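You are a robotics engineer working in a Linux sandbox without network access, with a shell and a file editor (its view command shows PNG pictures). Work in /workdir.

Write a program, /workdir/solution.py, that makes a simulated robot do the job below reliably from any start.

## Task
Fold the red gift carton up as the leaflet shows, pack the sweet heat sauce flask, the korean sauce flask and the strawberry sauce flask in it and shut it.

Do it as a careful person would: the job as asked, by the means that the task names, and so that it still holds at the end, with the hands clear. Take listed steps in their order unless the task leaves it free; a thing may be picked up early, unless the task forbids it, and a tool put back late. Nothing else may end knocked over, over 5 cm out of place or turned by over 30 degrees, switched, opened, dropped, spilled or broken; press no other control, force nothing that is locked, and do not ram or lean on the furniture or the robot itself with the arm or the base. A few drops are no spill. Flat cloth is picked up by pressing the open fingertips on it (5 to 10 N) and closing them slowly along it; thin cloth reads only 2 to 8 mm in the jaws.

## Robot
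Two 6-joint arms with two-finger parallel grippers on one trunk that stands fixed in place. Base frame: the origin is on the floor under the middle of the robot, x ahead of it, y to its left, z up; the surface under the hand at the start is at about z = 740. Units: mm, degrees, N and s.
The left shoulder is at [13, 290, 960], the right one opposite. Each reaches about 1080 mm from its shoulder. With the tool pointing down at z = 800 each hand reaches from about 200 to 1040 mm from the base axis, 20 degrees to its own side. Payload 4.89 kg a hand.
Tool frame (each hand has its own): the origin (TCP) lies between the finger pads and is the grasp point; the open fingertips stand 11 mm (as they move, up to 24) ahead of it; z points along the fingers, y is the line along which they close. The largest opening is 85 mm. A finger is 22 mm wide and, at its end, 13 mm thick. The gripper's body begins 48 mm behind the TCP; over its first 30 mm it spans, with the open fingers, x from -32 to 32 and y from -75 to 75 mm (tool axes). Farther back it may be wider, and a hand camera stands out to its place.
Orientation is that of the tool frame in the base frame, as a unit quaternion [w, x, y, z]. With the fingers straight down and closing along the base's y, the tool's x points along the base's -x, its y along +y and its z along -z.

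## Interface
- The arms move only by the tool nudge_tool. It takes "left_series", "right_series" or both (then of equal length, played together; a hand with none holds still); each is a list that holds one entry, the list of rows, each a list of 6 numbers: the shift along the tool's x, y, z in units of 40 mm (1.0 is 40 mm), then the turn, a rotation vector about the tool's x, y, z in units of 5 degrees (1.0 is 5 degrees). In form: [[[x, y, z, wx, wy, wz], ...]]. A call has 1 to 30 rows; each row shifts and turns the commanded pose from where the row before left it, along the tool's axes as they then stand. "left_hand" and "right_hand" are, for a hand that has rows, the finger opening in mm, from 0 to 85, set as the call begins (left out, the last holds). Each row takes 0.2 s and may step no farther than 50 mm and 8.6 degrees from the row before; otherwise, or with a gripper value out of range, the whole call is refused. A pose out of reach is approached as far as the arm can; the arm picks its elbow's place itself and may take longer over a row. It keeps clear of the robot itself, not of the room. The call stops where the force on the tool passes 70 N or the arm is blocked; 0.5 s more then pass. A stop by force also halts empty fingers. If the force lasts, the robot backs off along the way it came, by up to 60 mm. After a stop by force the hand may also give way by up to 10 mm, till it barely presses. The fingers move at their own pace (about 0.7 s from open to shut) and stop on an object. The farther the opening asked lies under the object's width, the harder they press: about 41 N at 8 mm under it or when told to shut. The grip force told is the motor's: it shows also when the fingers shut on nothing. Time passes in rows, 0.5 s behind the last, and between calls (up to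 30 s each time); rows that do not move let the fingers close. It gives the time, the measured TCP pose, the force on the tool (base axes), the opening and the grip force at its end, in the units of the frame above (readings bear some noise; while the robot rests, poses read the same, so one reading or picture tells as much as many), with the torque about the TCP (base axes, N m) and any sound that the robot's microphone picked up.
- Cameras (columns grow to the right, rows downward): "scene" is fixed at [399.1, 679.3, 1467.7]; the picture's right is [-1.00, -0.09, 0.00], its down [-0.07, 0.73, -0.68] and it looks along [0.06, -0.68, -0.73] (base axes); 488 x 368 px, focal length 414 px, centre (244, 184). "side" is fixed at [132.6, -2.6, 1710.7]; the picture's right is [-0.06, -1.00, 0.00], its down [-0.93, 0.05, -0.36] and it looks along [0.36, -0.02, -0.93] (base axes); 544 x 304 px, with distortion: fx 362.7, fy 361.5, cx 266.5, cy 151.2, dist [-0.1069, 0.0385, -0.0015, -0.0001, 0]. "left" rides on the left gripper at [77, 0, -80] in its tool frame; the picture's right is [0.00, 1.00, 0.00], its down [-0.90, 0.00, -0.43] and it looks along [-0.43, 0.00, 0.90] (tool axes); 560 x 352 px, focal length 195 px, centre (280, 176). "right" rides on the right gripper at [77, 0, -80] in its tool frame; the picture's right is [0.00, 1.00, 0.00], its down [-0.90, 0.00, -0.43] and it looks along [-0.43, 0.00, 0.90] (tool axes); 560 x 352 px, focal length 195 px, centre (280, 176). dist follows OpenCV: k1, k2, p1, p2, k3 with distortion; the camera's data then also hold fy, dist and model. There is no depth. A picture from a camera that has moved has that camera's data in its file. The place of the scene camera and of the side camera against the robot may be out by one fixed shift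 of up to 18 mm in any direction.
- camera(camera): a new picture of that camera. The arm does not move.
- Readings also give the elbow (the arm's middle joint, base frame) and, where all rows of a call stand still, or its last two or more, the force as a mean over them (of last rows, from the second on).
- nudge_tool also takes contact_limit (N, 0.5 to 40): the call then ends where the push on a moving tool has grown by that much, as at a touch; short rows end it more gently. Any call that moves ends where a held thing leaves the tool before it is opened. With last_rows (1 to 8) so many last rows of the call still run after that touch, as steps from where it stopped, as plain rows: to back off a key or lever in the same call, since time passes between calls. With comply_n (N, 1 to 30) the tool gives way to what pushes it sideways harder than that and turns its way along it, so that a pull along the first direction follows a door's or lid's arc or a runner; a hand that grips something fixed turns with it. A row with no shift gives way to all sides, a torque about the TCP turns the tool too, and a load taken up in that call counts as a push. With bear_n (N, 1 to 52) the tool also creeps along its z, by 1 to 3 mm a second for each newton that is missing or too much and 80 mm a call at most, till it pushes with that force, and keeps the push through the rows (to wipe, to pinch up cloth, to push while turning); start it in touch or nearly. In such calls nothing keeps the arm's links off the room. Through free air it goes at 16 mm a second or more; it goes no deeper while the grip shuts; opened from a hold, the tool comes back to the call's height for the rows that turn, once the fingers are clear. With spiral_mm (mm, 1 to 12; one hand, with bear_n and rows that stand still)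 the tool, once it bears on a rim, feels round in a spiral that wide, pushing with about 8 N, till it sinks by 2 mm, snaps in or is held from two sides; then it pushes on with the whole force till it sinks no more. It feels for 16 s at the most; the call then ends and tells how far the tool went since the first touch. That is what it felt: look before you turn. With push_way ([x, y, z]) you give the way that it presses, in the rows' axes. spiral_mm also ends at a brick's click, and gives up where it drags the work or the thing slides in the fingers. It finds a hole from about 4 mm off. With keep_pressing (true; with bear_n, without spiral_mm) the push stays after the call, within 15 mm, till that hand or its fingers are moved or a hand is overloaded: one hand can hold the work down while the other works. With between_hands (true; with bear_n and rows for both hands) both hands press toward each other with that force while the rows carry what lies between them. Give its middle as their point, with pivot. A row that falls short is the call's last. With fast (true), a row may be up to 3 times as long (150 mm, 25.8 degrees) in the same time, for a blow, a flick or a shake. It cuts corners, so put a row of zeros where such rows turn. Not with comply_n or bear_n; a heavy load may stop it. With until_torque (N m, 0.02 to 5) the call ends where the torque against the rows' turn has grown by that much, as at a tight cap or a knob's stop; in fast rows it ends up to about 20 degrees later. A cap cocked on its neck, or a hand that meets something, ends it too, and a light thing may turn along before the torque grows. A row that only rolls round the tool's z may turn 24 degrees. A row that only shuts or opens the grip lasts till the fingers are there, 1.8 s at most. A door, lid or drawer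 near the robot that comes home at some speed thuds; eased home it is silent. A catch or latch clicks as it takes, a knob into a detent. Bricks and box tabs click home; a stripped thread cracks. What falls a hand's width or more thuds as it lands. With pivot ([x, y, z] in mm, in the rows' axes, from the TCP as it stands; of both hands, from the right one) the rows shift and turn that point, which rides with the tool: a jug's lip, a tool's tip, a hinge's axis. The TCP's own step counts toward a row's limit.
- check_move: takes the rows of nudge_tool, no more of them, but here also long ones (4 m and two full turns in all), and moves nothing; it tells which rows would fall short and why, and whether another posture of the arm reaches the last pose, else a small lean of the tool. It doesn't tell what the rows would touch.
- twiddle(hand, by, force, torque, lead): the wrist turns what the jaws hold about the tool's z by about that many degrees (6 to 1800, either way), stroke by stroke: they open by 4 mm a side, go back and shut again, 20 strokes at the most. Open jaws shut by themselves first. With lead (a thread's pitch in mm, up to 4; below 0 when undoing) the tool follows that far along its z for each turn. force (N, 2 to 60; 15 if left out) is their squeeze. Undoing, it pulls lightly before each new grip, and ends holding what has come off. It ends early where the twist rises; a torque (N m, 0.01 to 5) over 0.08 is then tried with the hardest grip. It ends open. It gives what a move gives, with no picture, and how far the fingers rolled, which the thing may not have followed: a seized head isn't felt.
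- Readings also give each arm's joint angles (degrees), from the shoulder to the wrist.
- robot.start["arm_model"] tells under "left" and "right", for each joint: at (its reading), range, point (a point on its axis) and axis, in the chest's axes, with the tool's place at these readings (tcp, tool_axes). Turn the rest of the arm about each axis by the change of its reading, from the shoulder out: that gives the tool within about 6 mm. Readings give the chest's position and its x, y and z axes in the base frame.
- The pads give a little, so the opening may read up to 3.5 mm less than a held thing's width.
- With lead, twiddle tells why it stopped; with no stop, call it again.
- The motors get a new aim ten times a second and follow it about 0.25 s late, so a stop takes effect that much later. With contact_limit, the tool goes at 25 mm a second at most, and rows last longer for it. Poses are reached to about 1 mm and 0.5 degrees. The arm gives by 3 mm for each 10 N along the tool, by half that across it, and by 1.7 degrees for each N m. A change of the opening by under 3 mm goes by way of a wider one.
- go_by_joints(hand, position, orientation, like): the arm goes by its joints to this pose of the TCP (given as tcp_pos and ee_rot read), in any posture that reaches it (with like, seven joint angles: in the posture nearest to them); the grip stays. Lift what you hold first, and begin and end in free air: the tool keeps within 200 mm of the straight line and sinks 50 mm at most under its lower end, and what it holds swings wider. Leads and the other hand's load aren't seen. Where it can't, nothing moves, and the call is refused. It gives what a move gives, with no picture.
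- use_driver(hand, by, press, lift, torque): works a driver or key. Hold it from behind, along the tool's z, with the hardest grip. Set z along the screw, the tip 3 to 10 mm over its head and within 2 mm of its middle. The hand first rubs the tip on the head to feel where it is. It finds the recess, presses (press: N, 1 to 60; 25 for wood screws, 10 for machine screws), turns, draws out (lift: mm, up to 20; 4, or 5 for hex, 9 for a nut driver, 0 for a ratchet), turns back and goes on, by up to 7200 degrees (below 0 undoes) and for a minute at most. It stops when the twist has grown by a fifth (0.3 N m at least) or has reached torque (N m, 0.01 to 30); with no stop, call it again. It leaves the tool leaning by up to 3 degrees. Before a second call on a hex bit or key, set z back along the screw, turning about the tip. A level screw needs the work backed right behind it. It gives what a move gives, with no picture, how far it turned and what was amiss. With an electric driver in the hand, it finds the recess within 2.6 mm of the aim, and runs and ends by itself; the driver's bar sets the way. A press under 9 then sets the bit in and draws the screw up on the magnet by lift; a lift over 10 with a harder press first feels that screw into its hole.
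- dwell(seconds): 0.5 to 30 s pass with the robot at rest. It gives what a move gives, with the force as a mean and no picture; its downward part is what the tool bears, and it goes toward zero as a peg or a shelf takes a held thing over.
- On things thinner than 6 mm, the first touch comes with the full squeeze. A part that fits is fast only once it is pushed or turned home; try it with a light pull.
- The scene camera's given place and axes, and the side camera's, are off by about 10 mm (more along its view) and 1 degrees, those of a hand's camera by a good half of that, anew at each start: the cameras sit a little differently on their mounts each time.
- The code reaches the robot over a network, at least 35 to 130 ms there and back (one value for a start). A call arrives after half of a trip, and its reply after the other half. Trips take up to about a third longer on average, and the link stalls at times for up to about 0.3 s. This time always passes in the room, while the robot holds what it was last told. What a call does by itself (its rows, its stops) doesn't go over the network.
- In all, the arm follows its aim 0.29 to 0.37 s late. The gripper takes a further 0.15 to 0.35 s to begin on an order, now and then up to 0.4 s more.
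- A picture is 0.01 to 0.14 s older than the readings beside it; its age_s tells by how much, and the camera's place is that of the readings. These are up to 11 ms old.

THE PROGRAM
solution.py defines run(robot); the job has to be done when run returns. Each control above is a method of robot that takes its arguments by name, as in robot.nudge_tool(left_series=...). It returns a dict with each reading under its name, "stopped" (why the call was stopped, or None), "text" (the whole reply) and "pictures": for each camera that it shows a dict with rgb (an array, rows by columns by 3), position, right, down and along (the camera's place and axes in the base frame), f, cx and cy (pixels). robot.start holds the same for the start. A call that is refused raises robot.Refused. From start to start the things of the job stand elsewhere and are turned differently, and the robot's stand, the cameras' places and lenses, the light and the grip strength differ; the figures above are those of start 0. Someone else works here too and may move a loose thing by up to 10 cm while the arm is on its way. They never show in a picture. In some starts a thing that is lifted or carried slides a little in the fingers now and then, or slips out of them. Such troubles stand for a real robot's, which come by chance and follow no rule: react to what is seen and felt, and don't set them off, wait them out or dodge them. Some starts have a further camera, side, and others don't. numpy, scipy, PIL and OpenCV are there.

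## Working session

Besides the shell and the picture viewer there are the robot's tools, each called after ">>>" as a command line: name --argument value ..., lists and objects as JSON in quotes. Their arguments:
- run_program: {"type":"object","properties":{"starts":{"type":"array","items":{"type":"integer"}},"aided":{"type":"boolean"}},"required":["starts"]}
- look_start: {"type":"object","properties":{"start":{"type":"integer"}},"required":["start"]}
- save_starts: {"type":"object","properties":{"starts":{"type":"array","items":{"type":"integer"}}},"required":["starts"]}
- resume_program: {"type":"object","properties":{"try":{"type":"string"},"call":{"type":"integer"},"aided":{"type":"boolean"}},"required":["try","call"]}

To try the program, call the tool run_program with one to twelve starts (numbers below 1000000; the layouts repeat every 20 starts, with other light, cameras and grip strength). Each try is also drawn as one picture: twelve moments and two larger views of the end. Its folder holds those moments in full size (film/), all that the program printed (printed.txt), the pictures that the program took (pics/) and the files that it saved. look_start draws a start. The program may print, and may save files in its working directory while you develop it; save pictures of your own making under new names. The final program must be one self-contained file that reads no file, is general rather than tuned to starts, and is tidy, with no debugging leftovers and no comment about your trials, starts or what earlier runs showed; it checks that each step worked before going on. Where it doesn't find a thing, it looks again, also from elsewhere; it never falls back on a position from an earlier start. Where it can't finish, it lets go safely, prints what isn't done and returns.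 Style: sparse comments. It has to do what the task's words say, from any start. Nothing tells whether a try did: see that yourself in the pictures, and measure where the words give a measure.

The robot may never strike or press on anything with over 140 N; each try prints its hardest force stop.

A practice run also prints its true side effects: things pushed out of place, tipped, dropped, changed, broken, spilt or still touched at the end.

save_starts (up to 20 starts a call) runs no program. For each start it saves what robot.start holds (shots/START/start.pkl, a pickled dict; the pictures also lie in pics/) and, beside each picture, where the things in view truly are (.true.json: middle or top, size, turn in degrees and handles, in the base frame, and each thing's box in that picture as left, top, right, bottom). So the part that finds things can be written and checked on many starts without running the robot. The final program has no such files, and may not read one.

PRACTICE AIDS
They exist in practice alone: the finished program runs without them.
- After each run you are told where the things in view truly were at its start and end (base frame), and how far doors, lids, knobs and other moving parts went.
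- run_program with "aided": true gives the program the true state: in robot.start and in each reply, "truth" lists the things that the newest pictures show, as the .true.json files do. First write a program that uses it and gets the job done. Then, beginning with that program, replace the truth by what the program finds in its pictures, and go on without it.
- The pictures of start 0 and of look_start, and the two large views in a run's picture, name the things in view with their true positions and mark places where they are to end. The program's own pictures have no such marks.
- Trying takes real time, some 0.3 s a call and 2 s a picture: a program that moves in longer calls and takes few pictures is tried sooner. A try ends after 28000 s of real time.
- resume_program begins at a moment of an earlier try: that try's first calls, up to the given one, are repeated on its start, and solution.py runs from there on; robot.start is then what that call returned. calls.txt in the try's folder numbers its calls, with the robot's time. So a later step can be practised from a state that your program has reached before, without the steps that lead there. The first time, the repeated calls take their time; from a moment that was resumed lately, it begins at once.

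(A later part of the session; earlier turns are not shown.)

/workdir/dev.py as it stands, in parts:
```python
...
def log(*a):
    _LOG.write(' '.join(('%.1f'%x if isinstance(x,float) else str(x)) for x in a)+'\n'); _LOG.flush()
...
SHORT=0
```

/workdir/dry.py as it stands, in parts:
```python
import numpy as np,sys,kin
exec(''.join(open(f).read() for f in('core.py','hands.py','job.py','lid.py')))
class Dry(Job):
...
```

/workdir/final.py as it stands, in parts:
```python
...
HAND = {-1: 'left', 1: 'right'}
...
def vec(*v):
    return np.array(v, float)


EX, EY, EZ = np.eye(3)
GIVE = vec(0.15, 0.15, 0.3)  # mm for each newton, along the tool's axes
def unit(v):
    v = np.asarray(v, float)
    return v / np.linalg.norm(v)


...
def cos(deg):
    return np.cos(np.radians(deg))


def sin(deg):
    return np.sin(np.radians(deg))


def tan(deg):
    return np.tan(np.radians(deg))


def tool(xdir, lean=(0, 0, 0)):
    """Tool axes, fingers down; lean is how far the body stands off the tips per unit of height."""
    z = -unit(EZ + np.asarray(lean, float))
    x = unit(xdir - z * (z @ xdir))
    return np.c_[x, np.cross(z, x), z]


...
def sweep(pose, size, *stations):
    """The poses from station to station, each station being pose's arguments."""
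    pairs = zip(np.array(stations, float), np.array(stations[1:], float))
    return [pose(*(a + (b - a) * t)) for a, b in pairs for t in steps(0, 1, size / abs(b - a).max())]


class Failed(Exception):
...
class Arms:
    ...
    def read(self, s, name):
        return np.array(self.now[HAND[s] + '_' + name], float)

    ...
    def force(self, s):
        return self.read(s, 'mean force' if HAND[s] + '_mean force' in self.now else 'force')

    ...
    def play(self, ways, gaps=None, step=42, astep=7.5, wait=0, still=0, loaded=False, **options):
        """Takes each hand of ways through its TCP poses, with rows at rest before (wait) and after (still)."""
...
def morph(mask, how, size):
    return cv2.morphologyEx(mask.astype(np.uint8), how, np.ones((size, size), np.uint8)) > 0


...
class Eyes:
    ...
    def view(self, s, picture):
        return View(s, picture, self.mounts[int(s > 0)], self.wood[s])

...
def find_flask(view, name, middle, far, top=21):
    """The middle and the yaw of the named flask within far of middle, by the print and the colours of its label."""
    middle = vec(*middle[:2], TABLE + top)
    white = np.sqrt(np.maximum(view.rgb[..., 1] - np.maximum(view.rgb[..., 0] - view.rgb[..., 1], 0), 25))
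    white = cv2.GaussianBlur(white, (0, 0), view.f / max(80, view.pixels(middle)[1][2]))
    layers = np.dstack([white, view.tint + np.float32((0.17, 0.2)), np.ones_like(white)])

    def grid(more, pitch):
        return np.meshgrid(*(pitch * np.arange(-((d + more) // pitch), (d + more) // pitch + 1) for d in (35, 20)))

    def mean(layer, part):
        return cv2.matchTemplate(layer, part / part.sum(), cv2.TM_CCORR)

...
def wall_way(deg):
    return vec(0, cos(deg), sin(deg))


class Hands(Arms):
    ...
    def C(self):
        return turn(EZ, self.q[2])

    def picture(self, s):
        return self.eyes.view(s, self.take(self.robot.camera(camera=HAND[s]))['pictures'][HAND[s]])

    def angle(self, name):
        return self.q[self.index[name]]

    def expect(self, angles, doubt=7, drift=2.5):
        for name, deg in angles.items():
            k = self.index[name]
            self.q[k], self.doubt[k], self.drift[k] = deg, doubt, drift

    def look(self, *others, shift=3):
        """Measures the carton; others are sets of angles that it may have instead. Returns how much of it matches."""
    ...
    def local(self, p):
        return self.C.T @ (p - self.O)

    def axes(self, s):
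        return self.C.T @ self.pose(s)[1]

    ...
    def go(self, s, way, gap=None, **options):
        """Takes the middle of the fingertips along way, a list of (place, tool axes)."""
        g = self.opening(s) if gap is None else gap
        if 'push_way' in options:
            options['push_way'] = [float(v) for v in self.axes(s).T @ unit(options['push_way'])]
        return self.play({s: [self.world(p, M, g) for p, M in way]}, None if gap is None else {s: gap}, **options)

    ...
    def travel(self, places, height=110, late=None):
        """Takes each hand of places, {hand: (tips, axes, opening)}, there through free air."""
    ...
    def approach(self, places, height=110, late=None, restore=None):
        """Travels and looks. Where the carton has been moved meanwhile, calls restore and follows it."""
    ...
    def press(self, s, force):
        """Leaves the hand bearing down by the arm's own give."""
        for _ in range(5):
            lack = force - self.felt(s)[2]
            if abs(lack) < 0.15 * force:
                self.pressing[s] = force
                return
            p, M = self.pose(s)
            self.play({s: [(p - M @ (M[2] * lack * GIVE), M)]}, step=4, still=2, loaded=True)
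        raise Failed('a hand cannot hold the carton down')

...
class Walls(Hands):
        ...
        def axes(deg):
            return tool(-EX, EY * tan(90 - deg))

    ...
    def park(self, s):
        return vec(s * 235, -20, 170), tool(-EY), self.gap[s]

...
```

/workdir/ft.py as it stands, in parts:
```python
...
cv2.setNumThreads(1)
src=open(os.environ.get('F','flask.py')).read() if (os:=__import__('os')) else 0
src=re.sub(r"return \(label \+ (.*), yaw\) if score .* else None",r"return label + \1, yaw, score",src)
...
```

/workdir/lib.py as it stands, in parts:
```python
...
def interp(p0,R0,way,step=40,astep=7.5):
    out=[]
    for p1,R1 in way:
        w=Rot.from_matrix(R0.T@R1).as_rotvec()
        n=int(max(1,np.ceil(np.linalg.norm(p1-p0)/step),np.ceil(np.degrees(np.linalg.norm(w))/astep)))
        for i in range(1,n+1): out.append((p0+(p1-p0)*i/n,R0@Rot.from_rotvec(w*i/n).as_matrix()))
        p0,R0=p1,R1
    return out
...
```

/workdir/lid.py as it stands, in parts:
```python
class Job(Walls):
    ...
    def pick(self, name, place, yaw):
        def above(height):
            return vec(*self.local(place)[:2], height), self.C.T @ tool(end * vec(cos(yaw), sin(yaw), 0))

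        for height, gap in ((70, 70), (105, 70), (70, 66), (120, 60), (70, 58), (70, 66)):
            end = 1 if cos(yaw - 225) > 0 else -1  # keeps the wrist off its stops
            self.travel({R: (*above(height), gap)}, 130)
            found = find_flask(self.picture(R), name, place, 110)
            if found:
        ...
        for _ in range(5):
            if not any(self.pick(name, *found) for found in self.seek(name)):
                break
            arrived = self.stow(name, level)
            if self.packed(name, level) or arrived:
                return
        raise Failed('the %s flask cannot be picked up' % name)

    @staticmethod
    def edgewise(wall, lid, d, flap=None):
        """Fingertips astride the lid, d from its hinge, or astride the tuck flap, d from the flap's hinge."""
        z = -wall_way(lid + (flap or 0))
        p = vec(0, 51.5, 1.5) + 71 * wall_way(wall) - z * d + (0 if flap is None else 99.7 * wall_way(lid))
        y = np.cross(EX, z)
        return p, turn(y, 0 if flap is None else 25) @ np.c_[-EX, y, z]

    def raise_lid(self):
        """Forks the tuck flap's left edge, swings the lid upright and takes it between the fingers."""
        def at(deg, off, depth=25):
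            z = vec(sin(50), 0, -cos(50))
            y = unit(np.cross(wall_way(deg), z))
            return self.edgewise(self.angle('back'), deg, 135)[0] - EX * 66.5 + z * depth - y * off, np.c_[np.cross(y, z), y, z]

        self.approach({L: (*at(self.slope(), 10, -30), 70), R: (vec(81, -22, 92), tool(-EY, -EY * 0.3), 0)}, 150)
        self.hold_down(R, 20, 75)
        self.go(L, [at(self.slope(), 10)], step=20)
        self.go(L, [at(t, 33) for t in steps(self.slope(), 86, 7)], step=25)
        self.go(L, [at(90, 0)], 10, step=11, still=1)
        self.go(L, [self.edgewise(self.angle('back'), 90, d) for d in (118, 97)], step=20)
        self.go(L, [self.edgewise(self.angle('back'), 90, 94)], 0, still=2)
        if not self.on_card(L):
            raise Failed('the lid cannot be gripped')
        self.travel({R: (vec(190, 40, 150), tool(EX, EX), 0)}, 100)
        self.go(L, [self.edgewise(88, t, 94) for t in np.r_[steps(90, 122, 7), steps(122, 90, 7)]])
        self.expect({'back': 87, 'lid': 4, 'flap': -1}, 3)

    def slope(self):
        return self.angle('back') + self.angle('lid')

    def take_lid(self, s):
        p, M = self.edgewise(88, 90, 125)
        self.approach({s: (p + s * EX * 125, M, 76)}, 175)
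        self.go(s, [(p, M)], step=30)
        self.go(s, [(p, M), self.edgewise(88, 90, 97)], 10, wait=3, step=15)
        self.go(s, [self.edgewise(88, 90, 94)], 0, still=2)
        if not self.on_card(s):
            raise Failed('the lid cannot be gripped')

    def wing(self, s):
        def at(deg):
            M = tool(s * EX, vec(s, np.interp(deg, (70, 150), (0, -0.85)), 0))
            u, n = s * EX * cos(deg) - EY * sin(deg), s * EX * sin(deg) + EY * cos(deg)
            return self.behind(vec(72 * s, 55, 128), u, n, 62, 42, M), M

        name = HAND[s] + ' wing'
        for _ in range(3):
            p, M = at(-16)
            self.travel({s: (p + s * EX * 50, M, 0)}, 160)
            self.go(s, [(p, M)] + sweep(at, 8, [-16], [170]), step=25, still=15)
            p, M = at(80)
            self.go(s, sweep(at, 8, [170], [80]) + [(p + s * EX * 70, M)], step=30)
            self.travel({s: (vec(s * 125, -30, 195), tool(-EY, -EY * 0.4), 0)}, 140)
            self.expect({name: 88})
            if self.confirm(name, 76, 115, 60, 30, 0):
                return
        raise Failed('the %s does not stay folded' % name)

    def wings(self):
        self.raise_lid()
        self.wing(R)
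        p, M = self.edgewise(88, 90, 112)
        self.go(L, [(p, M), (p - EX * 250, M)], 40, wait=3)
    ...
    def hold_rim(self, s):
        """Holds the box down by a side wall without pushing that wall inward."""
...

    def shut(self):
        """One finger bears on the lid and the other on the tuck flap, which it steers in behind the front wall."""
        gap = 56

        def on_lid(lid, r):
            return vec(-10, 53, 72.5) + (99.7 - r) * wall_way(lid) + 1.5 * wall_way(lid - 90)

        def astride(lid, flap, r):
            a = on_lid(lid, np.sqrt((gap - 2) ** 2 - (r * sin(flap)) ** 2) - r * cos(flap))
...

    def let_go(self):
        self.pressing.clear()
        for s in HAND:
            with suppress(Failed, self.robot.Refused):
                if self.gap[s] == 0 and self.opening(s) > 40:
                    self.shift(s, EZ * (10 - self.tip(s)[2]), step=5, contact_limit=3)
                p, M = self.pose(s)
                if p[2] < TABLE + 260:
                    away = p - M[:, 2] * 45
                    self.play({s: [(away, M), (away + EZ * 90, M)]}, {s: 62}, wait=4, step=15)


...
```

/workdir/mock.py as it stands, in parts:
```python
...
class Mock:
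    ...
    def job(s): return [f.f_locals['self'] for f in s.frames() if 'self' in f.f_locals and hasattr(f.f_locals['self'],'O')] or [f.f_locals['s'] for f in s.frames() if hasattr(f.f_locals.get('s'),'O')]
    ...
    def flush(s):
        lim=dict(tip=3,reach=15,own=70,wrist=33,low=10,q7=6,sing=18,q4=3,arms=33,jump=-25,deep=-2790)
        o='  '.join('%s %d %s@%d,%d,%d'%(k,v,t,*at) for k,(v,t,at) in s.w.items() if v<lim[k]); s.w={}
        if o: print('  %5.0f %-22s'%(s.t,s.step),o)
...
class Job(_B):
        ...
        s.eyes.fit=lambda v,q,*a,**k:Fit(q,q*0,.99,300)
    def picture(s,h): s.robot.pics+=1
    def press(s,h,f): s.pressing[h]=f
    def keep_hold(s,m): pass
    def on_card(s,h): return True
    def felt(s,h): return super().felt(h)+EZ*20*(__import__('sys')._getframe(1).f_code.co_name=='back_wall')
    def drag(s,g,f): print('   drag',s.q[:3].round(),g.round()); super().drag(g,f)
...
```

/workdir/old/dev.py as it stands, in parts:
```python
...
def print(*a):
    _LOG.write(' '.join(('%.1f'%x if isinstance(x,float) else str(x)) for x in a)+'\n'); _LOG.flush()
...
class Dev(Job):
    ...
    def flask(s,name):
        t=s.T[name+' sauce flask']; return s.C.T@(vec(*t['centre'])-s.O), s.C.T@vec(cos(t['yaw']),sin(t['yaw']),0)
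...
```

```bash
cd /workdir; python3 - <<'E'
s=open('flask.py').read()
s=s.replace("""    white = cv2.GaussianBlur(white""","""    white[morph(view.rgb.min(2) > 215, cv2.MORPH_DILATE, 7)] = 7  # glare lies on the glossy flask, not on its label
    white = cv2.GaussianBlur(white""")
open('flask.py','w').write(s)

s=open('hands.py').read()
s=s.replace('''        """Leaves the hand bearing down by the arm's own give."""
        for _ in range(5):
''','''        """Leaves the hand bearing straight down by the arm's own give."""
        before = self.force(s)
        for _ in range(5):
''')
s=s.replace('''            self.play({s: [(p - M @ (M[2] * lack * GIVE), M)]}, step=4, still=2, loaded=True)''',
'''            aside = (self.force(s) - before) * (0.22, 0.22, 0)
            self.play({s: [(p - M @ (M[2] * lack * GIVE) + aside, M)]}, step=4, still=2, loaded=True)''')
open('hands.py','w').write(s)

s=open('lid.py').read()
s=s.replace('''        def above(height):
            return vec(*self.local(place)[:2], height), self.C.T @ tool(end * vec(cos(yaw), sin(yaw), 0))

        for height, gap in ((70, 70), (105, 70), (70, 66), (120, 60), (70, 58), (70, 66)):
            end = 1 if cos(yaw - 225) > 0 else -1  # keeps the wrist off its stops
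            self.travel({R: (*above(height), gap)}, 130)
''','''        def above(height, along=0):
            axis = end * vec(cos(yaw), sin(yaw), 0)
            return vec(*self.local(place + axis * along)[:2], height), self.C.T @ tool(axis)

        for height, along, gap in ((70, 0, 70), (105, -30, 70), (70, 0, 66), (120, 30, 60), (70, 0, 58), (70, 0, 66)):
            end = 1 if cos(yaw - 225) > 0 else -1  # keeps the wrist off its stops
            self.travel({R: (*above(height, along), gap)}, 130)
''')
a=s.index("    def shut(self"); b=s.index("    def let_go(")
s=s[:a]+'''    @staticmethod
    def closing(gap):
        """One finger bears on the lid and the other on the tuck flap, which it steers in behind the front wall."""
        def on_lid(lid, r):
            return vec(-10, 53, 72.5) + (99.7 - r) * wall_way(lid) + 1.5 * wall_way(lid - 90)

        def astride(lid, flap, r):
            a = on_lid(lid, np.sqrt((gap - 2) ** 2 - (r * sin(flap)) ** 2) - r * cos(flap))
            b = on_lid(lid, 0) - 1.5 * wall_way(lid - 90) + r * wall_way(lid + flap) + 1.5 * wall_way(lid + flap - 90)
            y = unit(a - b)
            return (a + b) / 2, np.c_[-EX, y, np.cross(y, EX)]

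        # The lid goes first: bent forward, it is stiff enough for the flap to be folded against it.
        stations = (86, 80, 50), (100, 73, 48), (116, 76, 47), (124, 90, 47), (127, 106, 47), (131, 122, 45), (140, 121, 43), (152, 118, 42)
        p, M = astride(*stations[0])
        flat = tool(-EX, EY * tan(10))
        return ([(p - M[:, 2] * 45, M), (p, M)] + sweep(astride, 5, *stations),
                [(on_lid(t, 45) - flat[:, 1] * gap / 2, flat) for t in (153, 156, 160, 164, 168, 172)])

    def reopen(self):
        """Pushes a half-shut lid back by the tuck flap's end, so that it comes to rest upright."""
        def at(lid, off=0):
            M = tool(-EX, EY * tan(np.interp(lid, (80, 140), (28, -5))))
            return self.edgewise(self.angle('back'), lid, 65, self.angle('flap'))[0] + M @ (10, -13 - off, 18), M

        self.approach({L: (*at(self.slope(), 25), 0)}, 205)
        self.go(L, [at(self.slope(), 25)] + sweep(at, 6, [self.slope()], [60], [100]) + [at(100, 25)], step=20)
        self.expect({'back': 85, 'lid': 8, 'flap': 55})

    def shut(self):
        gap = 56
        steer, push = self.closing(gap)
        for _ in range(3):
            self.go(R, [(vec(190, -40, 205), tool(-EY))], 0)
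            self.hold_rim(R)
            if 108 < self.slope() < 160:
                self.reopen()
            way = steer + push if self.slope() < 160 else push
            self.approach({L: (*way[0], gap)}, 205)
            self.go(L, way[1:], step=8, astep=4, contact_limit=16)
            if np.linalg.norm(self.tip(L) - way[-1][0]) < 6:
                self.go(L, [], still=8, bear_n=15, push_way=-EZ)
            tip, M = self.tip(L), self.axes(L)
            self.go(L, [(tip - M[:, 2] * d, M) for d in (*range(3, 31, 3), 45, 70)], loaded=True)
            if self.inspect():
                self.travel({s: self.park(s) for s in HAND}, 150)
                return
        raise Failed('the lid does not stay shut')

    def inspect(self):
        self.travel({s: (vec(s * 170, 0, 85), tool(s * EX, s * EX), 0) for s in HAND}, 200, R)
        self.expect({'back': 87, 'lid': 92, 'flap': 88, 'left wing': 89, 'right wing': 89}, 3, 1)
        share = self.look({'lid': 75, 'flap': 80}, *({'lid': deg, 'flap': 60} for deg in (52, 30, 8)))
        return share > 0.73 and self.slope() > 170

'''+s[b:]
open('lid.py','w').write(s)
E
cat >> dev.py <<'E'
EXP=0
_Job2=Job
class Job(_Job2):
    def shut(s):
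        if EXP:
            def truth(tag):
                s.fresh=set(); s.picture(R); s.picture(L)
                log('EXP',tag,*['%s=%s'%(k,s.T[k]['now'] if k in s.fresh else None) for k in('back wall','lid','tuck flap','front wall')],s.T['red gift carton']['centre'],s.T['red gift carton']['yaw'])
            steer,push=s.closing(56)
            s.go(R, [(vec(190, -40, 205), tool(-EY))], 0); s.hold_rim(R); s.approach({L:(*steer[0],56)},205)
            for a,b in((1,5),(5,9),(9,12),(12,16),(16,20),(20,len(steer))):
                s.go(L,steer[a:b],step=8,astep=4,contact_limit=16); truth(b)
            s.go(L,steer[::-1],step=15); truth('back')
            def at(t):
                M=tool(-EX,EY*tan(np.interp(t,(100,170),(28,10))))
                return vec(-10,53,72.5)+62*wall_way(t)+1.5*wall_way(t-90)+M[:,1]*np.interp(t,(140,175),(13,6)),M
            p,M=at(100); s.travel({L:(p+EY*15,M,0)},215)
            s.go(L,sweep(at,5,[100],[174]),step=10,contact_limit=12); truth('sabotage')
            tip,M=s.tip(L),s.axes(L); s.go(L,[(tip-M[:,2]*d,M) for d in(*range(3,31,3),45,70,100)],loaded=True)
            log('INSPECT',s.inspect())
        super().shut()
E
cat > b.sh <<'E'
cat core.py eyes.py flask.py table.py hands.py job.py lid.py > final.py
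if [ "$1" = final ]; then cp final.py solution.py; else cat final.py dev.py > solution.py; [ "$1" = short ] && echo SHORT=1 >> solution.py; [ "$1" = exp ] && echo EXP=1 >> solution.py; fi
wc -l solution.py
E
./b.sh exp; python3 mock.py 18 19 2>&1 | tail -32
python3 - <<'E'
exec(open('/workdir/final.py').read())
np.set_printoptions(precision=0,suppress=True)
a,b=Job.closing(56)
for i,(p,M) in enumerate(a+b): print(i,p[1:],round(np.degrees(np.arcsin(-M[1,2]))), (p-M[:,1]*28)[1:],(p+M[:,1]*28)[1:])
E
```

```text
1422 solution.py
    328 inner_walls.latch.bear arms 10 knuck-knuck@79,12,40
    331 inner_walls.bear       tip 1 r@79,15,28  arms 11 knuck-knuck@79,15,28
    334 inner_walls.roll.approach arms 22 knuck-knuck@-35,0,53
    347 inner_walls.tuck       arms 30 knuck-knuck@-62,0,57
    355 inner_walls.unpress    tip 2 l@-79,15,28
    552 shut                   arms 30 box-box@-10,-25,106
The carton is folded, packed and shut.
  end 560 s 252 calls 105 pictures
start 19
   drag [464. 153. -31.] [560. 170. -31.]
   drag [560. 170. -31.] [576. 186. -68.]
     32 back_wall.bring.bring  tip 0 l@-46,173,24
     59 back_wall.pinch_flap.raise_edge tip -6 l@0,303,18
   drag [576. 186. -68.] [584. 202. -90.]
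    110 front_wall.bring.bring tip 0 l@-138,72,24
    131 front_wall.raise_edge  tip -6 r@-30,-139,18
    239 outer_walls.outer_wall.hold_down tip 0 r@35,0,27
    253 outer_walls.outer_wall.raise_edge tip -6 l@-246,0,17
    271 outer_walls.outer_wall.hold_down tip 0 l@-35,0,27
    284 outer_walls.outer_wall.raise_edge tip -6 r@246,0,17
    307 inner_walls.seat.approach arms 20 knuck-knuck@-35,0,105
    330 inner_walls.travel     arms 20 knuck-knuck@-35,0,105
    331 inner_walls.hold_down  tip 0 l@-35,0,27
    338 inner_walls.tuck       arms -1 knuck-knuck@62,0,57
    342 inner_walls.latch.bear arms 10 knuck-knuck@79,12,40
    344 inner_walls.bear       tip 1 r@79,15,28  arms 11 knuck-knuck@79,15,28
    348 inner_walls.roll.approach arms 22 knuck-knuck@-35,0,53
    361 inner_walls.tuck       arms 30 knuck-knuck@-62,0,57
    368 inner_walls.unpress    tip 2 l@-79,15,28
    562 shut                   arms 30 box-box@-10,-25,106
The carton is folded, packed and shut.
  end 571 s 257 calls 109 pictures
0 [ 58. 211.] 29 [ 34. 225.] [ 83. 198.]
1 [ 36. 172.] 29 [ 12. 186.] [ 61. 158.]
2 [ 29. 171.] 27 [  4. 184.] [ 54. 158.]
3 [ 21. 169.] 25 [ -4. 181.] [ 47. 158.]
4 [ 14. 167.] 22 [-12. 178.] [ 40. 157.]
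5 [  8. 164.] 19 [-19. 173.] [ 34. 155.]
6 [  2. 160.] 15 [-25. 167.] [ 29. 153.]
7 [ -4. 155.] 11 [-32. 160.] [ 23. 150.]
8 [ -9. 150.] 7 [-37. 154.] [ 18. 147.]
9 [-12. 144.] 3 [-40. 146.] [ 16. 143.]
10 [-14. 138.] -1 [-42. 138.] [ 14. 139.]
11 [-15. 132.] -4 [-43. 130.] [ 13. 134.]
12 [-13. 128.] -4 [-41. 126.] [ 14. 131.]
13 [-12. 125.] -5 [-40. 122.] [ 16. 127.]
14 [-10. 121.] -4 [-38. 119.] [ 18. 123.]
15 [ -8. 117.] -4 [-36. 116.] [ 20. 119.]
16 [ -6. 113.] -2 [-34. 112.] [ 22. 114.]
17 [ -4. 110.] 0 [-32. 110.] [ 24. 110.]
18 [ -1. 107.] 1 [-29. 107.] [ 27. 106.]
19 [  1. 104.] 3 [-27. 105.] [ 29. 102.]
20 [ -1. 100.] 0 [-29. 100.] [ 27. 100.]
21 [-3. 96.] -4 [-31.  94.] [25. 98.]
22 [-6. 93.] -8 [-33.  89.] [22. 97.]
23 [-8. 89.] -12 [-35.  83.] [20. 95.]
24 [-9. 85.] -16 [-36.  77.] [18. 93.]
25 [-23. 104.] 10 [-50. 108.] [ 5. 99.]
26 [-24. 101.] 10 [-52. 106.] [ 4. 96.]
27 [-25.  97.] 10 [-53. 102.] [ 2. 93.]
28 [-27.  94.] 10 [-54.  99.] [ 1. 89.]
29 [-28.  90.] 10 [-55.  95.] [-0. 85.]
30 [-29.  86.] 10 [-56.  91.] [-1. 82.]
```

```bash
cd /workdir; python3 - <<'E'
s=open('mock.py').read()
s=s.replace("""    def picture(s,h): s.robot.pics+=1
""","""    def picture(s,h): s.robot.pics+=1
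    def shut(s):
        if __import__('os').environ.get('HALF'): s.expect({'lid':52,'flap':60,'back':88})
        super().shut()
""")
open('mock.py','w').write(s)
E
sed -i 's/deep=-2790/deep=-int(os.environ.get("DEEP",2790))/' mock.py; HALF=1 DEEP=780 python3 mock.py 4 2>&1 | tail -14; python3 - <<'E'
import ast
ast.parse(open('/workdir/solution.py').read()); print('ok')
E
```

```text
    278 outer_walls.outer_wall.raise_edge tip -6 r@246,0,17
    300 inner_walls.seat.approach arms 20 knuck-knuck@-35,0,105
    324 inner_walls.travel     arms 20 knuck-knuck@-35,0,104
    324 inner_walls.hold_down  tip 0 l@-35,0,27
    331 inner_walls.tuck       arms -1 knuck-knuck@62,0,57
    335 inner_walls.latch.bear arms 10 knuck-knuck@79,12,40
    337 inner_walls.bear       tip 1 r@79,15,28  arms 11 knuck-knuck@79,15,28
    341 inner_walls.roll.approach arms 22 knuck-knuck@-35,0,53
    354 inner_walls.tuck       arms 30 knuck-knuck@-62,0,57
    362 inner_walls.unpress    tip 2 l@-79,15,28
    429 pack.<genexpr>.pick    own 65 rw2-upper@510,-211,24
    565 shut.shut              arms 30 box-box@-10,-25,106
The carton is folded, packed and shut.
  end 573 s 260 calls 111 pictures
ok
```

>>> run_program --starts '[339,336,321,322,323,326,327,328,329,331,333,337]' --aided true

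```text
start 339: the program ran to its end; ended at 733 s after 450 calls; force stops 0; side effects: none; picture: runs/051_start339/film.png
truly, at the start (base frame, mm): red gift carton middle [464.0, 153.0, 741.0], turned -31.0 degrees; sweet heat sauce flask middle [646.0, -111.0, 752.0], turned 97.0 degrees; red gift carton inside top [466.0, 157.0, 743.0], turned -31.0 degrees; korean sauce flask middle [565.0, -116.0, 752.0], turned 90.0 degrees; strawberry sauce flask middle [483.0, -122.0, 752.0], turned 96.0 degrees; gift carton leaflet middle [824.0, -151.0, 873.0], turned -92.0 degrees; red gift carton back wall middle [508.0, 228.0, 741.0], turned to -0.0 degrees (shut 90.0, open 0.0); red gift carton lid middle [551.0, 302.0, 741.0], turned to -0.0 degrees (shut 90.0, open 0.0); red gift carton left back ear middle [419.0, 279.0, 741.0], turned to 0.0 degrees (shut 90.0, open 0.0); red gift carton left lid wing middle [467.0, 351.0, 741.0], turned to 0.0 degrees (shut 90.0, open 0.0); cream flask tray middle [565.0, -119.0, 747.0], turned 94.0 degrees; red gift carton right back ear middle [596.0, 175.0, 741.0], turned to 0.0 degrees (shut 90.0, open 0.0); red gift carton right lid wing middle [635.0, 251.0, 741.0], turned to 0.0 degrees (shut 90.0, open 0.0); red gift carton left outer wall middle [361.0, 214.0, 741.0], turned to -0.0 degrees (shut 90.0, open 0.0); red gift carton tuck flap middle [593.0, 372.0, 741.0], turned to -0.0 degrees (shut 90.0, open 0.0); red gift carton left wall top middle [328.0, 234.0, 741.0], turned to -0.0 degrees (shut 90.0, open 0.0)
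truly, at the end (base frame, mm): red gift carton middle [535.0, 234.0, 741.0], turned -88.0 degrees; sweet heat sauce flask middle [533.0, 232.0, 751.0], turned 91.0 degrees; red gift carton inside top [539.0, 234.0, 743.0], turned -88.0 degrees; korean sauce flask middle [531.0, 232.0, 768.0], turned 92.0 degrees; strawberry sauce flask middle [532.0, 233.0, 785.0], turned 92.0 degrees; red gift carton left wall top middle [532.0, 314.0, 812.0], turned to 91.3 degrees (shut 90.0, open 0.0); red gift carton left lid wing middle [528.0, 304.0, 825.0], turned to 94.6 degrees (shut 90.0, open 0.0); red gift carton right wall top middle [538.0, 154.0, 812.0], turned to 92.5 degrees (shut 90.0, open 0.0); red gift carton right lid wing middle [534.0, 164.0, 825.0], turned to 94.0 degrees (shut 90.0, open 0.0); red gift carton left outer wall middle [532.0, 318.0, 777.0], turned to 89.6 degrees (shut 90.0, open 0.0); red gift carton right outer wall middle [538.0, 151.0, 777.0], turned to 89.6 degrees (shut 90.0, open 0.0); red gift carton left front ear middle [502.0, 313.0, 777.0], turned to 89.4 degrees (shut 90.0, open 0.0); red gift carton right front ear middle [508.0, 153.0, 777.0], turned to 89.4 degrees (shut 90.0, open 0.0); red gift carton left inner wall middle [532.0, 311.0, 778.0], turned to 88.1 degrees (shut 90.0, open 0.0); red gift carton right inner wall middle [538.0, 158.0, 778.0], turned to 86.9 degrees (shut 90.0, open 0.0); red gift carton left back ear middle [560.0, 315.0, 775.0], turned to 89.5 degrees (shut 90.0, open 0.0)
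truly, parts that move: red gift carton back wall turns from 90 (shut) to 0 (open) degrees: -0 at the start, -0 to 166.1 on the way, 91.1 at the end; red gift carton lid turns from 90 (shut) to 0 (open) degrees: -0 at the start, -85.9 to 84.5 on the way, 48.2 at the end; red gift carton left back ear turns from 90 (shut) to 0 (open) degrees: 0 at the start, -78.7 to 147.3 on the way, 89.5 at the end; red gift carton left lid wing turns from 90 (shut) to 0 (open) degrees: 0 at the start, 0 to 166.9 on the way, 94.6 at the end; red gift carton right back ear turns from 90 (shut) to 0 (open) degrees: 0 at the start, -78.7 to 146.1 on the way, 89.5 at the end; red gift carton right lid wing turns from 90 (shut) to 0 (open) degrees: 0 at the start, 0 to 167.5 on the way, 94 at the end; red gift carton left outer wall turns from 90 (shut) to 0 (open) degrees: -0 at the start, -0.2 to 90.4 on the way, 89.6 at the end; red gift carton tuck flap turns from 90 (shut) to 0 (open) degrees: -0 at the start, -16.7 to 115.8 on the way, 56.7 at the end
The carton is folded, packed and shut.

start 336: the program ran to its end; ended at 774 s after 466 calls; force stops 0; side effects: none; picture: runs/051_start336/film.png
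truly, at the start (base frame, mm): red gift carton middle [417.0, 197.0, 741.0], turned -96.0 degrees; sweet heat sauce flask middle [518.0, -120.0, 752.0], turned 124.0 degrees; red gift carton inside top [421.0, 196.0, 743.0], turned -96.0 degrees; korean sauce flask middle [448.0, -162.0, 752.0], turned 117.0 degrees; strawberry sauce flask middle [377.0, -205.0, 752.0], turned 123.0 degrees; gift carton leaflet middle [727.0, -109.0, 873.0], turned -92.0 degrees; red gift carton left lid wing middle [598.0, 277.0, 741.0], turned to 0.0 degrees (shut 90.0, open 0.0); red gift carton lid middle [589.0, 179.0, 741.0], turned to -0.0 degrees (shut 90.0, open 0.0); red gift carton left back ear middle [513.0, 290.0, 741.0], turned to 0.0 degrees (shut 90.0, open 0.0); red gift carton back wall middle [504.0, 188.0, 741.0], turned to -0.0 degrees (shut 90.0, open 0.0); red gift carton tuck flap middle [670.0, 171.0, 741.0], turned to -0.0 degrees (shut 90.0, open 0.0); cream flask tray middle [449.0, -165.0, 747.0], turned 121.0 degrees; red gift carton left outer wall middle [429.0, 315.0, 741.0], turned to 0.0 degrees (shut 90.0, open 0.0); red gift carton right lid wing middle [578.0, 82.0, 741.0], turned to 0.0 degrees (shut 90.0, open 0.0); red gift carton left wall top middle [433.0, 354.0, 741.0], turned to -0.0 degrees (shut 90.0, open 0.0); red gift carton right back ear middle [492.0, 86.0, 741.0], turned to 0.0 degrees (shut 90.0, open 0.0)
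truly, at the end (base frame, mm): red gift carton middle [530.0, 236.0, 741.0], turned -85.0 degrees; sweet heat sauce flask middle [528.0, 233.0, 751.0], turned 94.0 degrees; red gift carton inside top [534.0, 236.0, 743.0], turned -85.0 degrees; korean sauce flask middle [519.0, 232.0, 768.0], turned 96.0 degrees; strawberry sauce flask middle [529.0, 234.0, 785.0], turned 94.0 degrees; red gift carton left wall top middle [523.0, 316.0, 812.0], turned to 90.5 degrees (shut 90.0, open 0.0); red gift carton right lid wing middle [531.0, 166.0, 826.0], turned to 94.0 degrees (shut 90.0, open 0.0); red gift carton right wall top middle [536.0, 156.0, 812.0], turned to 92.3 degrees (shut 90.0, open 0.0); red gift carton left lid wing middle [520.0, 305.0, 826.0], turned to 95.3 degrees (shut 90.0, open 0.0); red gift carton left outer wall middle [523.0, 319.0, 777.0], turned to 89.6 degrees (shut 90.0, open 0.0); red gift carton right outer wall middle [536.0, 153.0, 777.0], turned to 89.6 degrees (shut 90.0, open 0.0); red gift carton left front ear middle [493.0, 313.0, 777.0], turned to 89.4 degrees (shut 90.0, open 0.0); red gift carton right front ear middle [505.0, 154.0, 777.0], turned to 89.4 degrees (shut 90.0, open 0.0); red gift carton left inner wall middle [524.0, 312.0, 778.0], turned to 88.9 degrees (shut 90.0, open 0.0); red gift carton right inner wall middle [536.0, 160.0, 778.0], turned to 87.2 degrees (shut 90.0, open 0.0); red gift carton right back ear middle [564.0, 158.0, 775.0], turned to 89.5 degrees (shut 90.0, open 0.0)
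truly, parts that move: red gift carton left lid wing turns from 90 (shut) to 0 (open) degrees: 0 at the start, 0 to 167.9 on the way, 95.3 at the end; red gift carton lid turns from 90 (shut) to 0 (open) degrees: -0 at the start, -87.4 to 84.2 on the way, 47.3 at the end; red gift carton left back ear turns from 90 (shut) to 0 (open) degrees: 0 at the start, -78.8 to 148.2 on the way, 89.5 at the end; red gift carton back wall turns from 90 (shut) to 0 (open) degrees: -0 at the start, -0.1 to 165.9 on the way, 91.1 at the end; red gift carton tuck flap turns from 90 (shut) to 0 (open) degrees: -0 at the start, -16.6 to 114.4 on the way, 56 at the end; red gift carton left outer wall turns from 90 (shut) to 0 (open) degrees: 0 at the start, -0.2 to 90.4 on the way, 89.6 at the end; red gift carton right lid wing turns from 90 (shut) to 0 (open) degrees: 0 at the start, 0 to 165.6 on the way, 94 at the end; red gift carton left wall top turns from 90 (shut) to 0 (open) degrees: -0 at the start, -0 to 94.7 on the way, 90.5 at the end
The carton is folded, packed and shut.

start 321: the program ran to its end; ended at 733 s after 461 calls; force stops 0; side effects: none; picture: runs/051_start321/film.png
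truly, at the start (base frame, mm): red gift carton middle [325.0, 329.0, 741.0], turned -74.0 degrees; sweet heat sauce flask middle [464.0, -120.0, 752.0], turned 74.0 degrees; red gift carton inside top [328.0, 330.0, 743.0], turned -74.0 degrees; korean sauce flask middle [387.0, -93.0, 752.0], turned 67.0 degrees; strawberry sauce flask middle [309.0, -66.0, 752.0], turned 73.0 degrees; gift carton leaflet middle [717.0, -50.0, 873.0], turned -93.0 degrees; red gift carton tuck flap middle [569.0, 398.0, 741.0], turned to -0.0 degrees (shut 90.0, open 0.0); red gift carton lid middle [490.0, 376.0, 741.0], turned to -0.0 degrees (shut 90.0, open 0.0); red gift carton right lid wing middle [516.0, 281.0, 741.0], turned to 0.0 degrees (shut 90.0, open 0.0); red gift carton left lid wing middle [463.0, 470.0, 741.0], turned to 0.0 degrees (shut 90.0, open 0.0); cream flask tray middle [386.0, -95.0, 747.0], turned 71.0 degrees; red gift carton back wall middle [408.0, 353.0, 741.0], turned to -0.0 degrees (shut 90.0, open 0.0); red gift carton right back ear middle [435.0, 253.0, 741.0], turned to 0.0 degrees (shut 90.0, open 0.0); red gift carton left back ear middle [379.0, 451.0, 741.0], turned to 0.0 degrees (shut 90.0, open 0.0); red gift carton right inner wall middle [378.0, 141.0, 741.0], turned to -0.0 degrees (shut 90.0, open 0.0); red gift carton right wall top middle [367.0, 177.0, 741.0], turned to -0.0 degrees (shut 90.0, open 0.0)
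truly, at the end (base frame, mm): red gift carton middle [537.0, 236.0, 741.0], turned -87.0 degrees; sweet heat sauce flask middle [533.0, 236.0, 751.0], turned 95.0 degrees; red gift carton inside top [541.0, 236.0, 743.0], turned -87.0 degrees; korean sauce flask middle [533.0, 236.0, 768.0], turned 93.0 degrees; strawberry sauce flask middle [535.0, 234.0, 785.0], turned 93.0 degrees; red gift carton left wall top middle [532.0, 316.0, 813.0], turned to 90.0 degrees (shut 90.0, open 0.0); red gift carton left lid wing middle [529.0, 306.0, 825.0], turned to 94.7 degrees (shut 90.0, open 0.0); red gift carton right wall top middle [541.0, 156.0, 812.0], turned to 90.9 degrees (shut 90.0, open 0.0); red gift carton right lid wing middle [536.0, 167.0, 825.0], turned to 95.6 degrees (shut 90.0, open 0.0); gift carton leaflet middle [717.0, -50.0, 873.0], turned -93.0 degrees; red gift carton left outer wall middle [532.0, 320.0, 777.0], turned to 89.6 degrees (shut 90.0, open 0.0); red gift carton left front ear middle [502.0, 314.0, 777.0], turned to 89.4 degrees (shut 90.0, open 0.0); red gift carton right outer wall middle [541.0, 153.0, 777.0], turned to 89.6 degrees (shut 90.0, open 0.0); red gift carton left inner wall middle [532.0, 312.0, 778.0], turned to 89.5 degrees (shut 90.0, open 0.0); red gift carton right front ear middle [511.0, 155.0, 777.0], turned to 89.4 degrees (shut 90.0, open 0.0); red gift carton right inner wall middle [541.0, 160.0, 778.0], turned to 88.5 degrees (shut 90.0, open 0.0)
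truly, parts that move: red gift carton tuck flap turns from 90 (shut) to 0 (open) degrees: -0 at the start, -17 to 114.3 on the way, 57.1 at the end; red gift carton lid turns from 90 (shut) to 0 (open) degrees: -0 at the start, -87 to 84.3 on the way, 47.8 at the end; red gift carton right lid wing turns from 90 (shut) to 0 (open) degrees: 0 at the start, 0 to 168.8 on the way, 95.6 at the end; red gift carton left lid wing turns from 90 (shut) to 0 (open) degrees: 0 at the start, 0 to 167.1 on the way, 94.7 at the end; red gift carton back wall turns from 90 (shut) to 0 (open) degrees: -0 at the start, -0 to 166 on the way, 91.1 at the end; red gift carton right back ear turns from 90 (shut) to 0 (open) degrees: 0 at the start, -78.8 to 150.2 on the way, 89.5 at the end; red gift carton left back ear turns from 90 (shut) to 0 (open) degrees: 0 at the start, -78.8 to 152.4 on the way, 89.5 at the end; red gift carton right inner wall turns from 90 (shut) to 0 (open) degrees: -0 at the start, -0.1 to 132.8 on the way, 88.5 at the end
The carton is folded, packed and shut.

start 322: the program ran to its end; ended at 851 s after 501 calls; force stops 0; side effects: none; picture: runs/051_start322/film.png
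truly, at the start (base frame, mm): red gift carton middle [500.0, 128.0, 741.0], turned -65.0 degrees; sweet heat sauce flask middle [395.0, -262.0, 752.0], turned -83.0 degrees; red gift carton inside top [504.0, 130.0, 743.0], turned -65.0 degrees; korean sauce flask middle [476.0, -256.0, 752.0], turned -90.0 degrees; strawberry sauce flask middle [558.0, -250.0, 752.0], turned -84.0 degrees; gift carton leaflet middle [768.0, -208.0, 873.0], turned -95.0 degrees; red gift carton back wall middle [579.0, 164.0, 741.0], turned to -0.0 degrees (shut 90.0, open 0.0); red gift carton left back ear middle [535.0, 257.0, 741.0], turned to 0.0 degrees (shut 90.0, open 0.0); red gift carton lid middle [657.0, 200.0, 741.0], turned to -0.0 degrees (shut 90.0, open 0.0); red gift carton left lid wing middle [615.0, 288.0, 741.0], turned to 0.0 degrees (shut 90.0, open 0.0); red gift carton left outer wall middle [451.0, 236.0, 741.0], turned to 0.0 degrees (shut 90.0, open 0.0); red gift carton right back ear middle [621.0, 70.0, 741.0], turned to 0.0 degrees (shut 90.0, open 0.0); cream flask tray middle [476.0, -253.0, 747.0], turned -86.0 degrees; red gift carton tuck flap middle [731.0, 234.0, 741.0], turned to -0.0 degrees (shut 90.0, open 0.0); red gift carton right lid wing middle [697.0, 110.0, 741.0], turned to 0.0 degrees (shut 90.0, open 0.0); red gift carton left wall top middle [434.0, 271.0, 741.0], turned to -0.0 degrees (shut 90.0, open 0.0)
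truly, at the end (base frame, mm): red gift carton middle [528.0, 239.0, 741.0], turned -88.0 degrees; sweet heat sauce flask middle [524.0, 235.0, 751.0], turned -89.0 degrees; red gift carton inside top [532.0, 239.0, 743.0], turned -88.0 degrees; korean sauce flask middle [522.0, 236.0, 768.0], turned -89.0 degrees; strawberry sauce flask middle [526.0, 235.0, 785.0], turned -88.0 degrees; red gift carton left wall top middle [526.0, 319.0, 813.0], turned to 88.2 degrees (shut 90.0, open 0.0); red gift carton right wall top middle [531.0, 159.0, 813.0], turned to 90.3 degrees (shut 90.0, open 0.0); red gift carton left outer wall middle [526.0, 322.0, 777.0], turned to 89.6 degrees (shut 90.0, open 0.0); red gift carton left front ear middle [494.0, 318.0, 777.0], turned to 89.4 degrees (shut 90.0, open 0.0); red gift carton right outer wall middle [531.0, 155.0, 777.0], turned to 89.6 degrees (shut 90.0, open 0.0); red gift carton right front ear middle [499.0, 158.0, 777.0], turned to 89.4 degrees (shut 90.0, open 0.0); red gift carton left inner wall middle [526.0, 315.0, 778.0], turned to 91.3 degrees (shut 90.0, open 0.0); red gift carton left lid wing middle [528.0, 309.0, 784.0], turned to 94.2 degrees (shut 90.0, open 0.0); red gift carton right inner wall middle [531.0, 162.0, 778.0], turned to 89.1 degrees (shut 90.0, open 0.0); red gift carton right lid wing middle [533.0, 169.0, 784.0], turned to 94.1 degrees (shut 90.0, open 0.0); red gift carton left back ear middle [554.0, 320.0, 775.0], turned to 89.5 degrees (shut 90.0, open 0.0)
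truly, parts that move: red gift carton back wall turns from 90 (shut) to 0 (open) degrees: -0 at the start, -0.1 to 166.3 on the way, 91.1 at the end; red gift carton left back ear turns from 90 (shut) to 0 (open) degrees: 0 at the start, -78.7 to 146.5 on the way, 89.5 at the end; red gift carton lid turns from 90 (shut) to 0 (open) degrees: -0 at the start, -87 to 91.6 on the way, 91.5 at the end; red gift carton left lid wing turns from 90 (shut) to 0 (open) degrees: 0 at the start, 0 to 166.4 on the way, 94.2 at the end; red gift carton left outer wall turns from 90 (shut) to 0 (open) degrees: 0 at the start, -0.2 to 90.4 on the way, 89.6 at the end; red gift carton right back ear turns from 90 (shut) to 0 (open) degrees: 0 at the start, -78.7 to 145.7 on the way, 89.5 at the end; red gift carton tuck flap turns from 90 (shut) to 0 (open) degrees: -0 at the start, -16.5 to 122.2 on the way, 88 at the end; red gift carton right lid wing turns from 90 (shut) to 0 (open) degrees: 0 at the start, 0 to 167.2 on the way, 94.1 at the end
The carton is folded, packed and shut.

start 323: the program ran to its end; ended at 772 s after 450 calls; force stops 0; side effects: none; picture: runs/051_start323/film.png
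truly, at the start (base frame, mm): red gift carton middle [487.0, 181.0, 741.0], turned -56.0 degrees; sweet heat sauce flask middle [422.0, -279.0, 752.0], turned -51.0 degrees; red gift carton inside top [490.0, 183.0, 743.0], turned -56.0 degrees; korean sauce flask middle [488.0, -230.0, 752.0], turned -58.0 degrees; strawberry sauce flask middle [554.0, -181.0, 752.0], turned -52.0 degrees; red gift carton back wall middle [559.0, 229.0, 741.0], turned to -0.0 degrees (shut 90.0, open 0.0); red gift carton left back ear middle [501.0, 313.0, 741.0], turned to 0.0 degrees (shut 90.0, open 0.0); red gift carton lid middle [630.0, 276.0, 741.0], turned to -0.0 degrees (shut 90.0, open 0.0); red gift carton left lid wing middle [575.0, 357.0, 741.0], turned to 0.0 degrees (shut 90.0, open 0.0); red gift carton left outer wall middle [421.0, 280.0, 741.0], turned to 0.0 degrees (shut 90.0, open 0.0); red gift carton right back ear middle [615.0, 142.0, 741.0], turned to 0.0 degrees (shut 90.0, open 0.0); gift carton leaflet middle [775.0, -157.0, 873.0], turned -91.0 degrees; red gift carton right lid wing middle [684.0, 194.0, 741.0], turned to 0.0 degrees (shut 90.0, open 0.0); red gift carton left wall top middle [399.0, 312.0, 741.0], turned to -0.0 degrees (shut 90.0, open 0.0); red gift carton tuck flap middle [698.0, 321.0, 741.0], turned to -0.0 degrees (shut 90.0, open 0.0); cream flask tray middle [486.0, -228.0, 747.0], turned -54.0 degrees
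truly, at the end (base frame, mm): red gift carton middle [535.0, 232.0, 741.0], turned -83.0 degrees; sweet heat sauce flask middle [539.0, 225.0, 751.0], turned -78.0 degrees; red gift carton inside top [539.0, 233.0, 743.0], turned -83.0 degrees; korean sauce flask middle [529.0, 227.0, 768.0], turned -84.0 degrees; strawberry sauce flask middle [533.0, 229.0, 785.0], turned -83.0 degrees; red gift carton left wall top middle [525.0, 312.0, 812.0], turned to 90.4 degrees (shut 90.0, open 0.0); red gift carton right lid wing middle [539.0, 162.0, 825.0], turned to 93.1 degrees (shut 90.0, open 0.0); red gift carton right wall top middle [544.0, 153.0, 812.0], turned to 92.5 degrees (shut 90.0, open 0.0); red gift carton left lid wing middle [522.0, 301.0, 825.0], turned to 94.5 degrees (shut 90.0, open 0.0); red gift carton left outer wall middle [524.0, 315.0, 777.0], turned to 89.6 degrees (shut 90.0, open 0.0); red gift carton right outer wall middle [545.0, 149.0, 777.0], turned to 89.6 degrees (shut 90.0, open 0.0); red gift carton left front ear middle [493.0, 308.0, 777.0], turned to 89.4 degrees (shut 90.0, open 0.0); red gift carton right front ear middle [513.0, 149.0, 777.0], turned to 89.4 degrees (shut 90.0, open 0.0); red gift carton left inner wall middle [525.0, 308.0, 778.0], turned to 89.0 degrees (shut 90.0, open 0.0); red gift carton right inner wall middle [544.0, 156.0, 778.0], turned to 86.9 degrees (shut 90.0, open 0.0); red gift carton left back ear middle [553.0, 315.0, 775.0], turned to 89.5 degrees (shut 90.0, open 0.0)
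truly, parts that move: red gift carton back wall turns from 90 (shut) to 0 (open) degrees: -0 at the start, -0 to 166.2 on the way, 91.1 at the end; red gift carton left back ear turns from 90 (shut) to 0 (open) degrees: 0 at the start, -78.8 to 146.8 on the way, 89.5 at the end; red gift carton lid turns from 90 (shut) to 0 (open) degrees: -0 at the start, -86.7 to 84 on the way, 47.8 at the end; red gift carton left lid wing turns from 90 (shut) to 0 (open) degrees: 0 at the start, 0 to 167.1 on the way, 94.5 at the end; red gift carton left outer wall turns from 90 (shut) to 0 (open) degrees: 0 at the start, -0.2 to 90.4 on the way, 89.6 at the end; red gift carton right back ear turns from 90 (shut) to 0 (open) degrees: 0 at the start, -78.8 to 145.4 on the way, 89.5 at the end; red gift carton right lid wing turns from 90 (shut) to 0 (open) degrees: 0 at the start, 0 to 164.1 on the way, 93.1 at the end; red gift carton left wall top turns from 90 (shut) to 0 (open) degrees: -0 at the start, -0 to 93 on the way, 90.4 at the end
The carton is folded, packed and shut.

start 326: the program ran to its end; ended at 802 s after 486 calls; force stops 0; side effects: none; picture: runs/051_start326/film.png
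truly, at the start (base frame, mm): red gift carton middle [379.0, 310.0, 741.0], turned -115.0 degrees; sweet heat sauce flask middle [416.0, -50.0, 752.0], turned -82.0 degrees; red gift carton inside top [382.0, 309.0, 743.0], turned -115.0 degrees; korean sauce flask middle [497.0, -43.0, 752.0], turned -89.0 degrees; strawberry sauce flask middle [579.0, -37.0, 752.0], turned -83.0 degrees; gift carton leaflet middle [764.0, -52.0, 873.0], turned -85.0 degrees; cream flask tray middle [497.0, -41.0, 747.0], turned -85.0 degrees; red gift carton left inner wall middle [461.0, 488.0, 741.0], turned to -0.0 degrees (shut 90.0, open 0.0); red gift carton left wall top middle [445.0, 454.0, 741.0], turned to -0.0 degrees (shut 90.0, open 0.0); red gift carton left back ear middle [499.0, 368.0, 741.0], turned to 0.0 degrees (shut 90.0, open 0.0); red gift carton left outer wall middle [429.0, 418.0, 741.0], turned to 0.0 degrees (shut 90.0, open 0.0); red gift carton left lid wing middle [576.0, 327.0, 741.0], turned to 0.0 degrees (shut 90.0, open 0.0); red gift carton right lid wing middle [493.0, 149.0, 741.0], turned to 0.0 degrees (shut 90.0, open 0.0); red gift carton left front ear middle [344.0, 439.0, 741.0], turned to -0.0 degrees (shut 90.0, open 0.0); red gift carton back wall middle [458.0, 274.0, 741.0], turned to -0.0 degrees (shut 90.0, open 0.0); green napkin middle [764.0, 691.0, 755.0]
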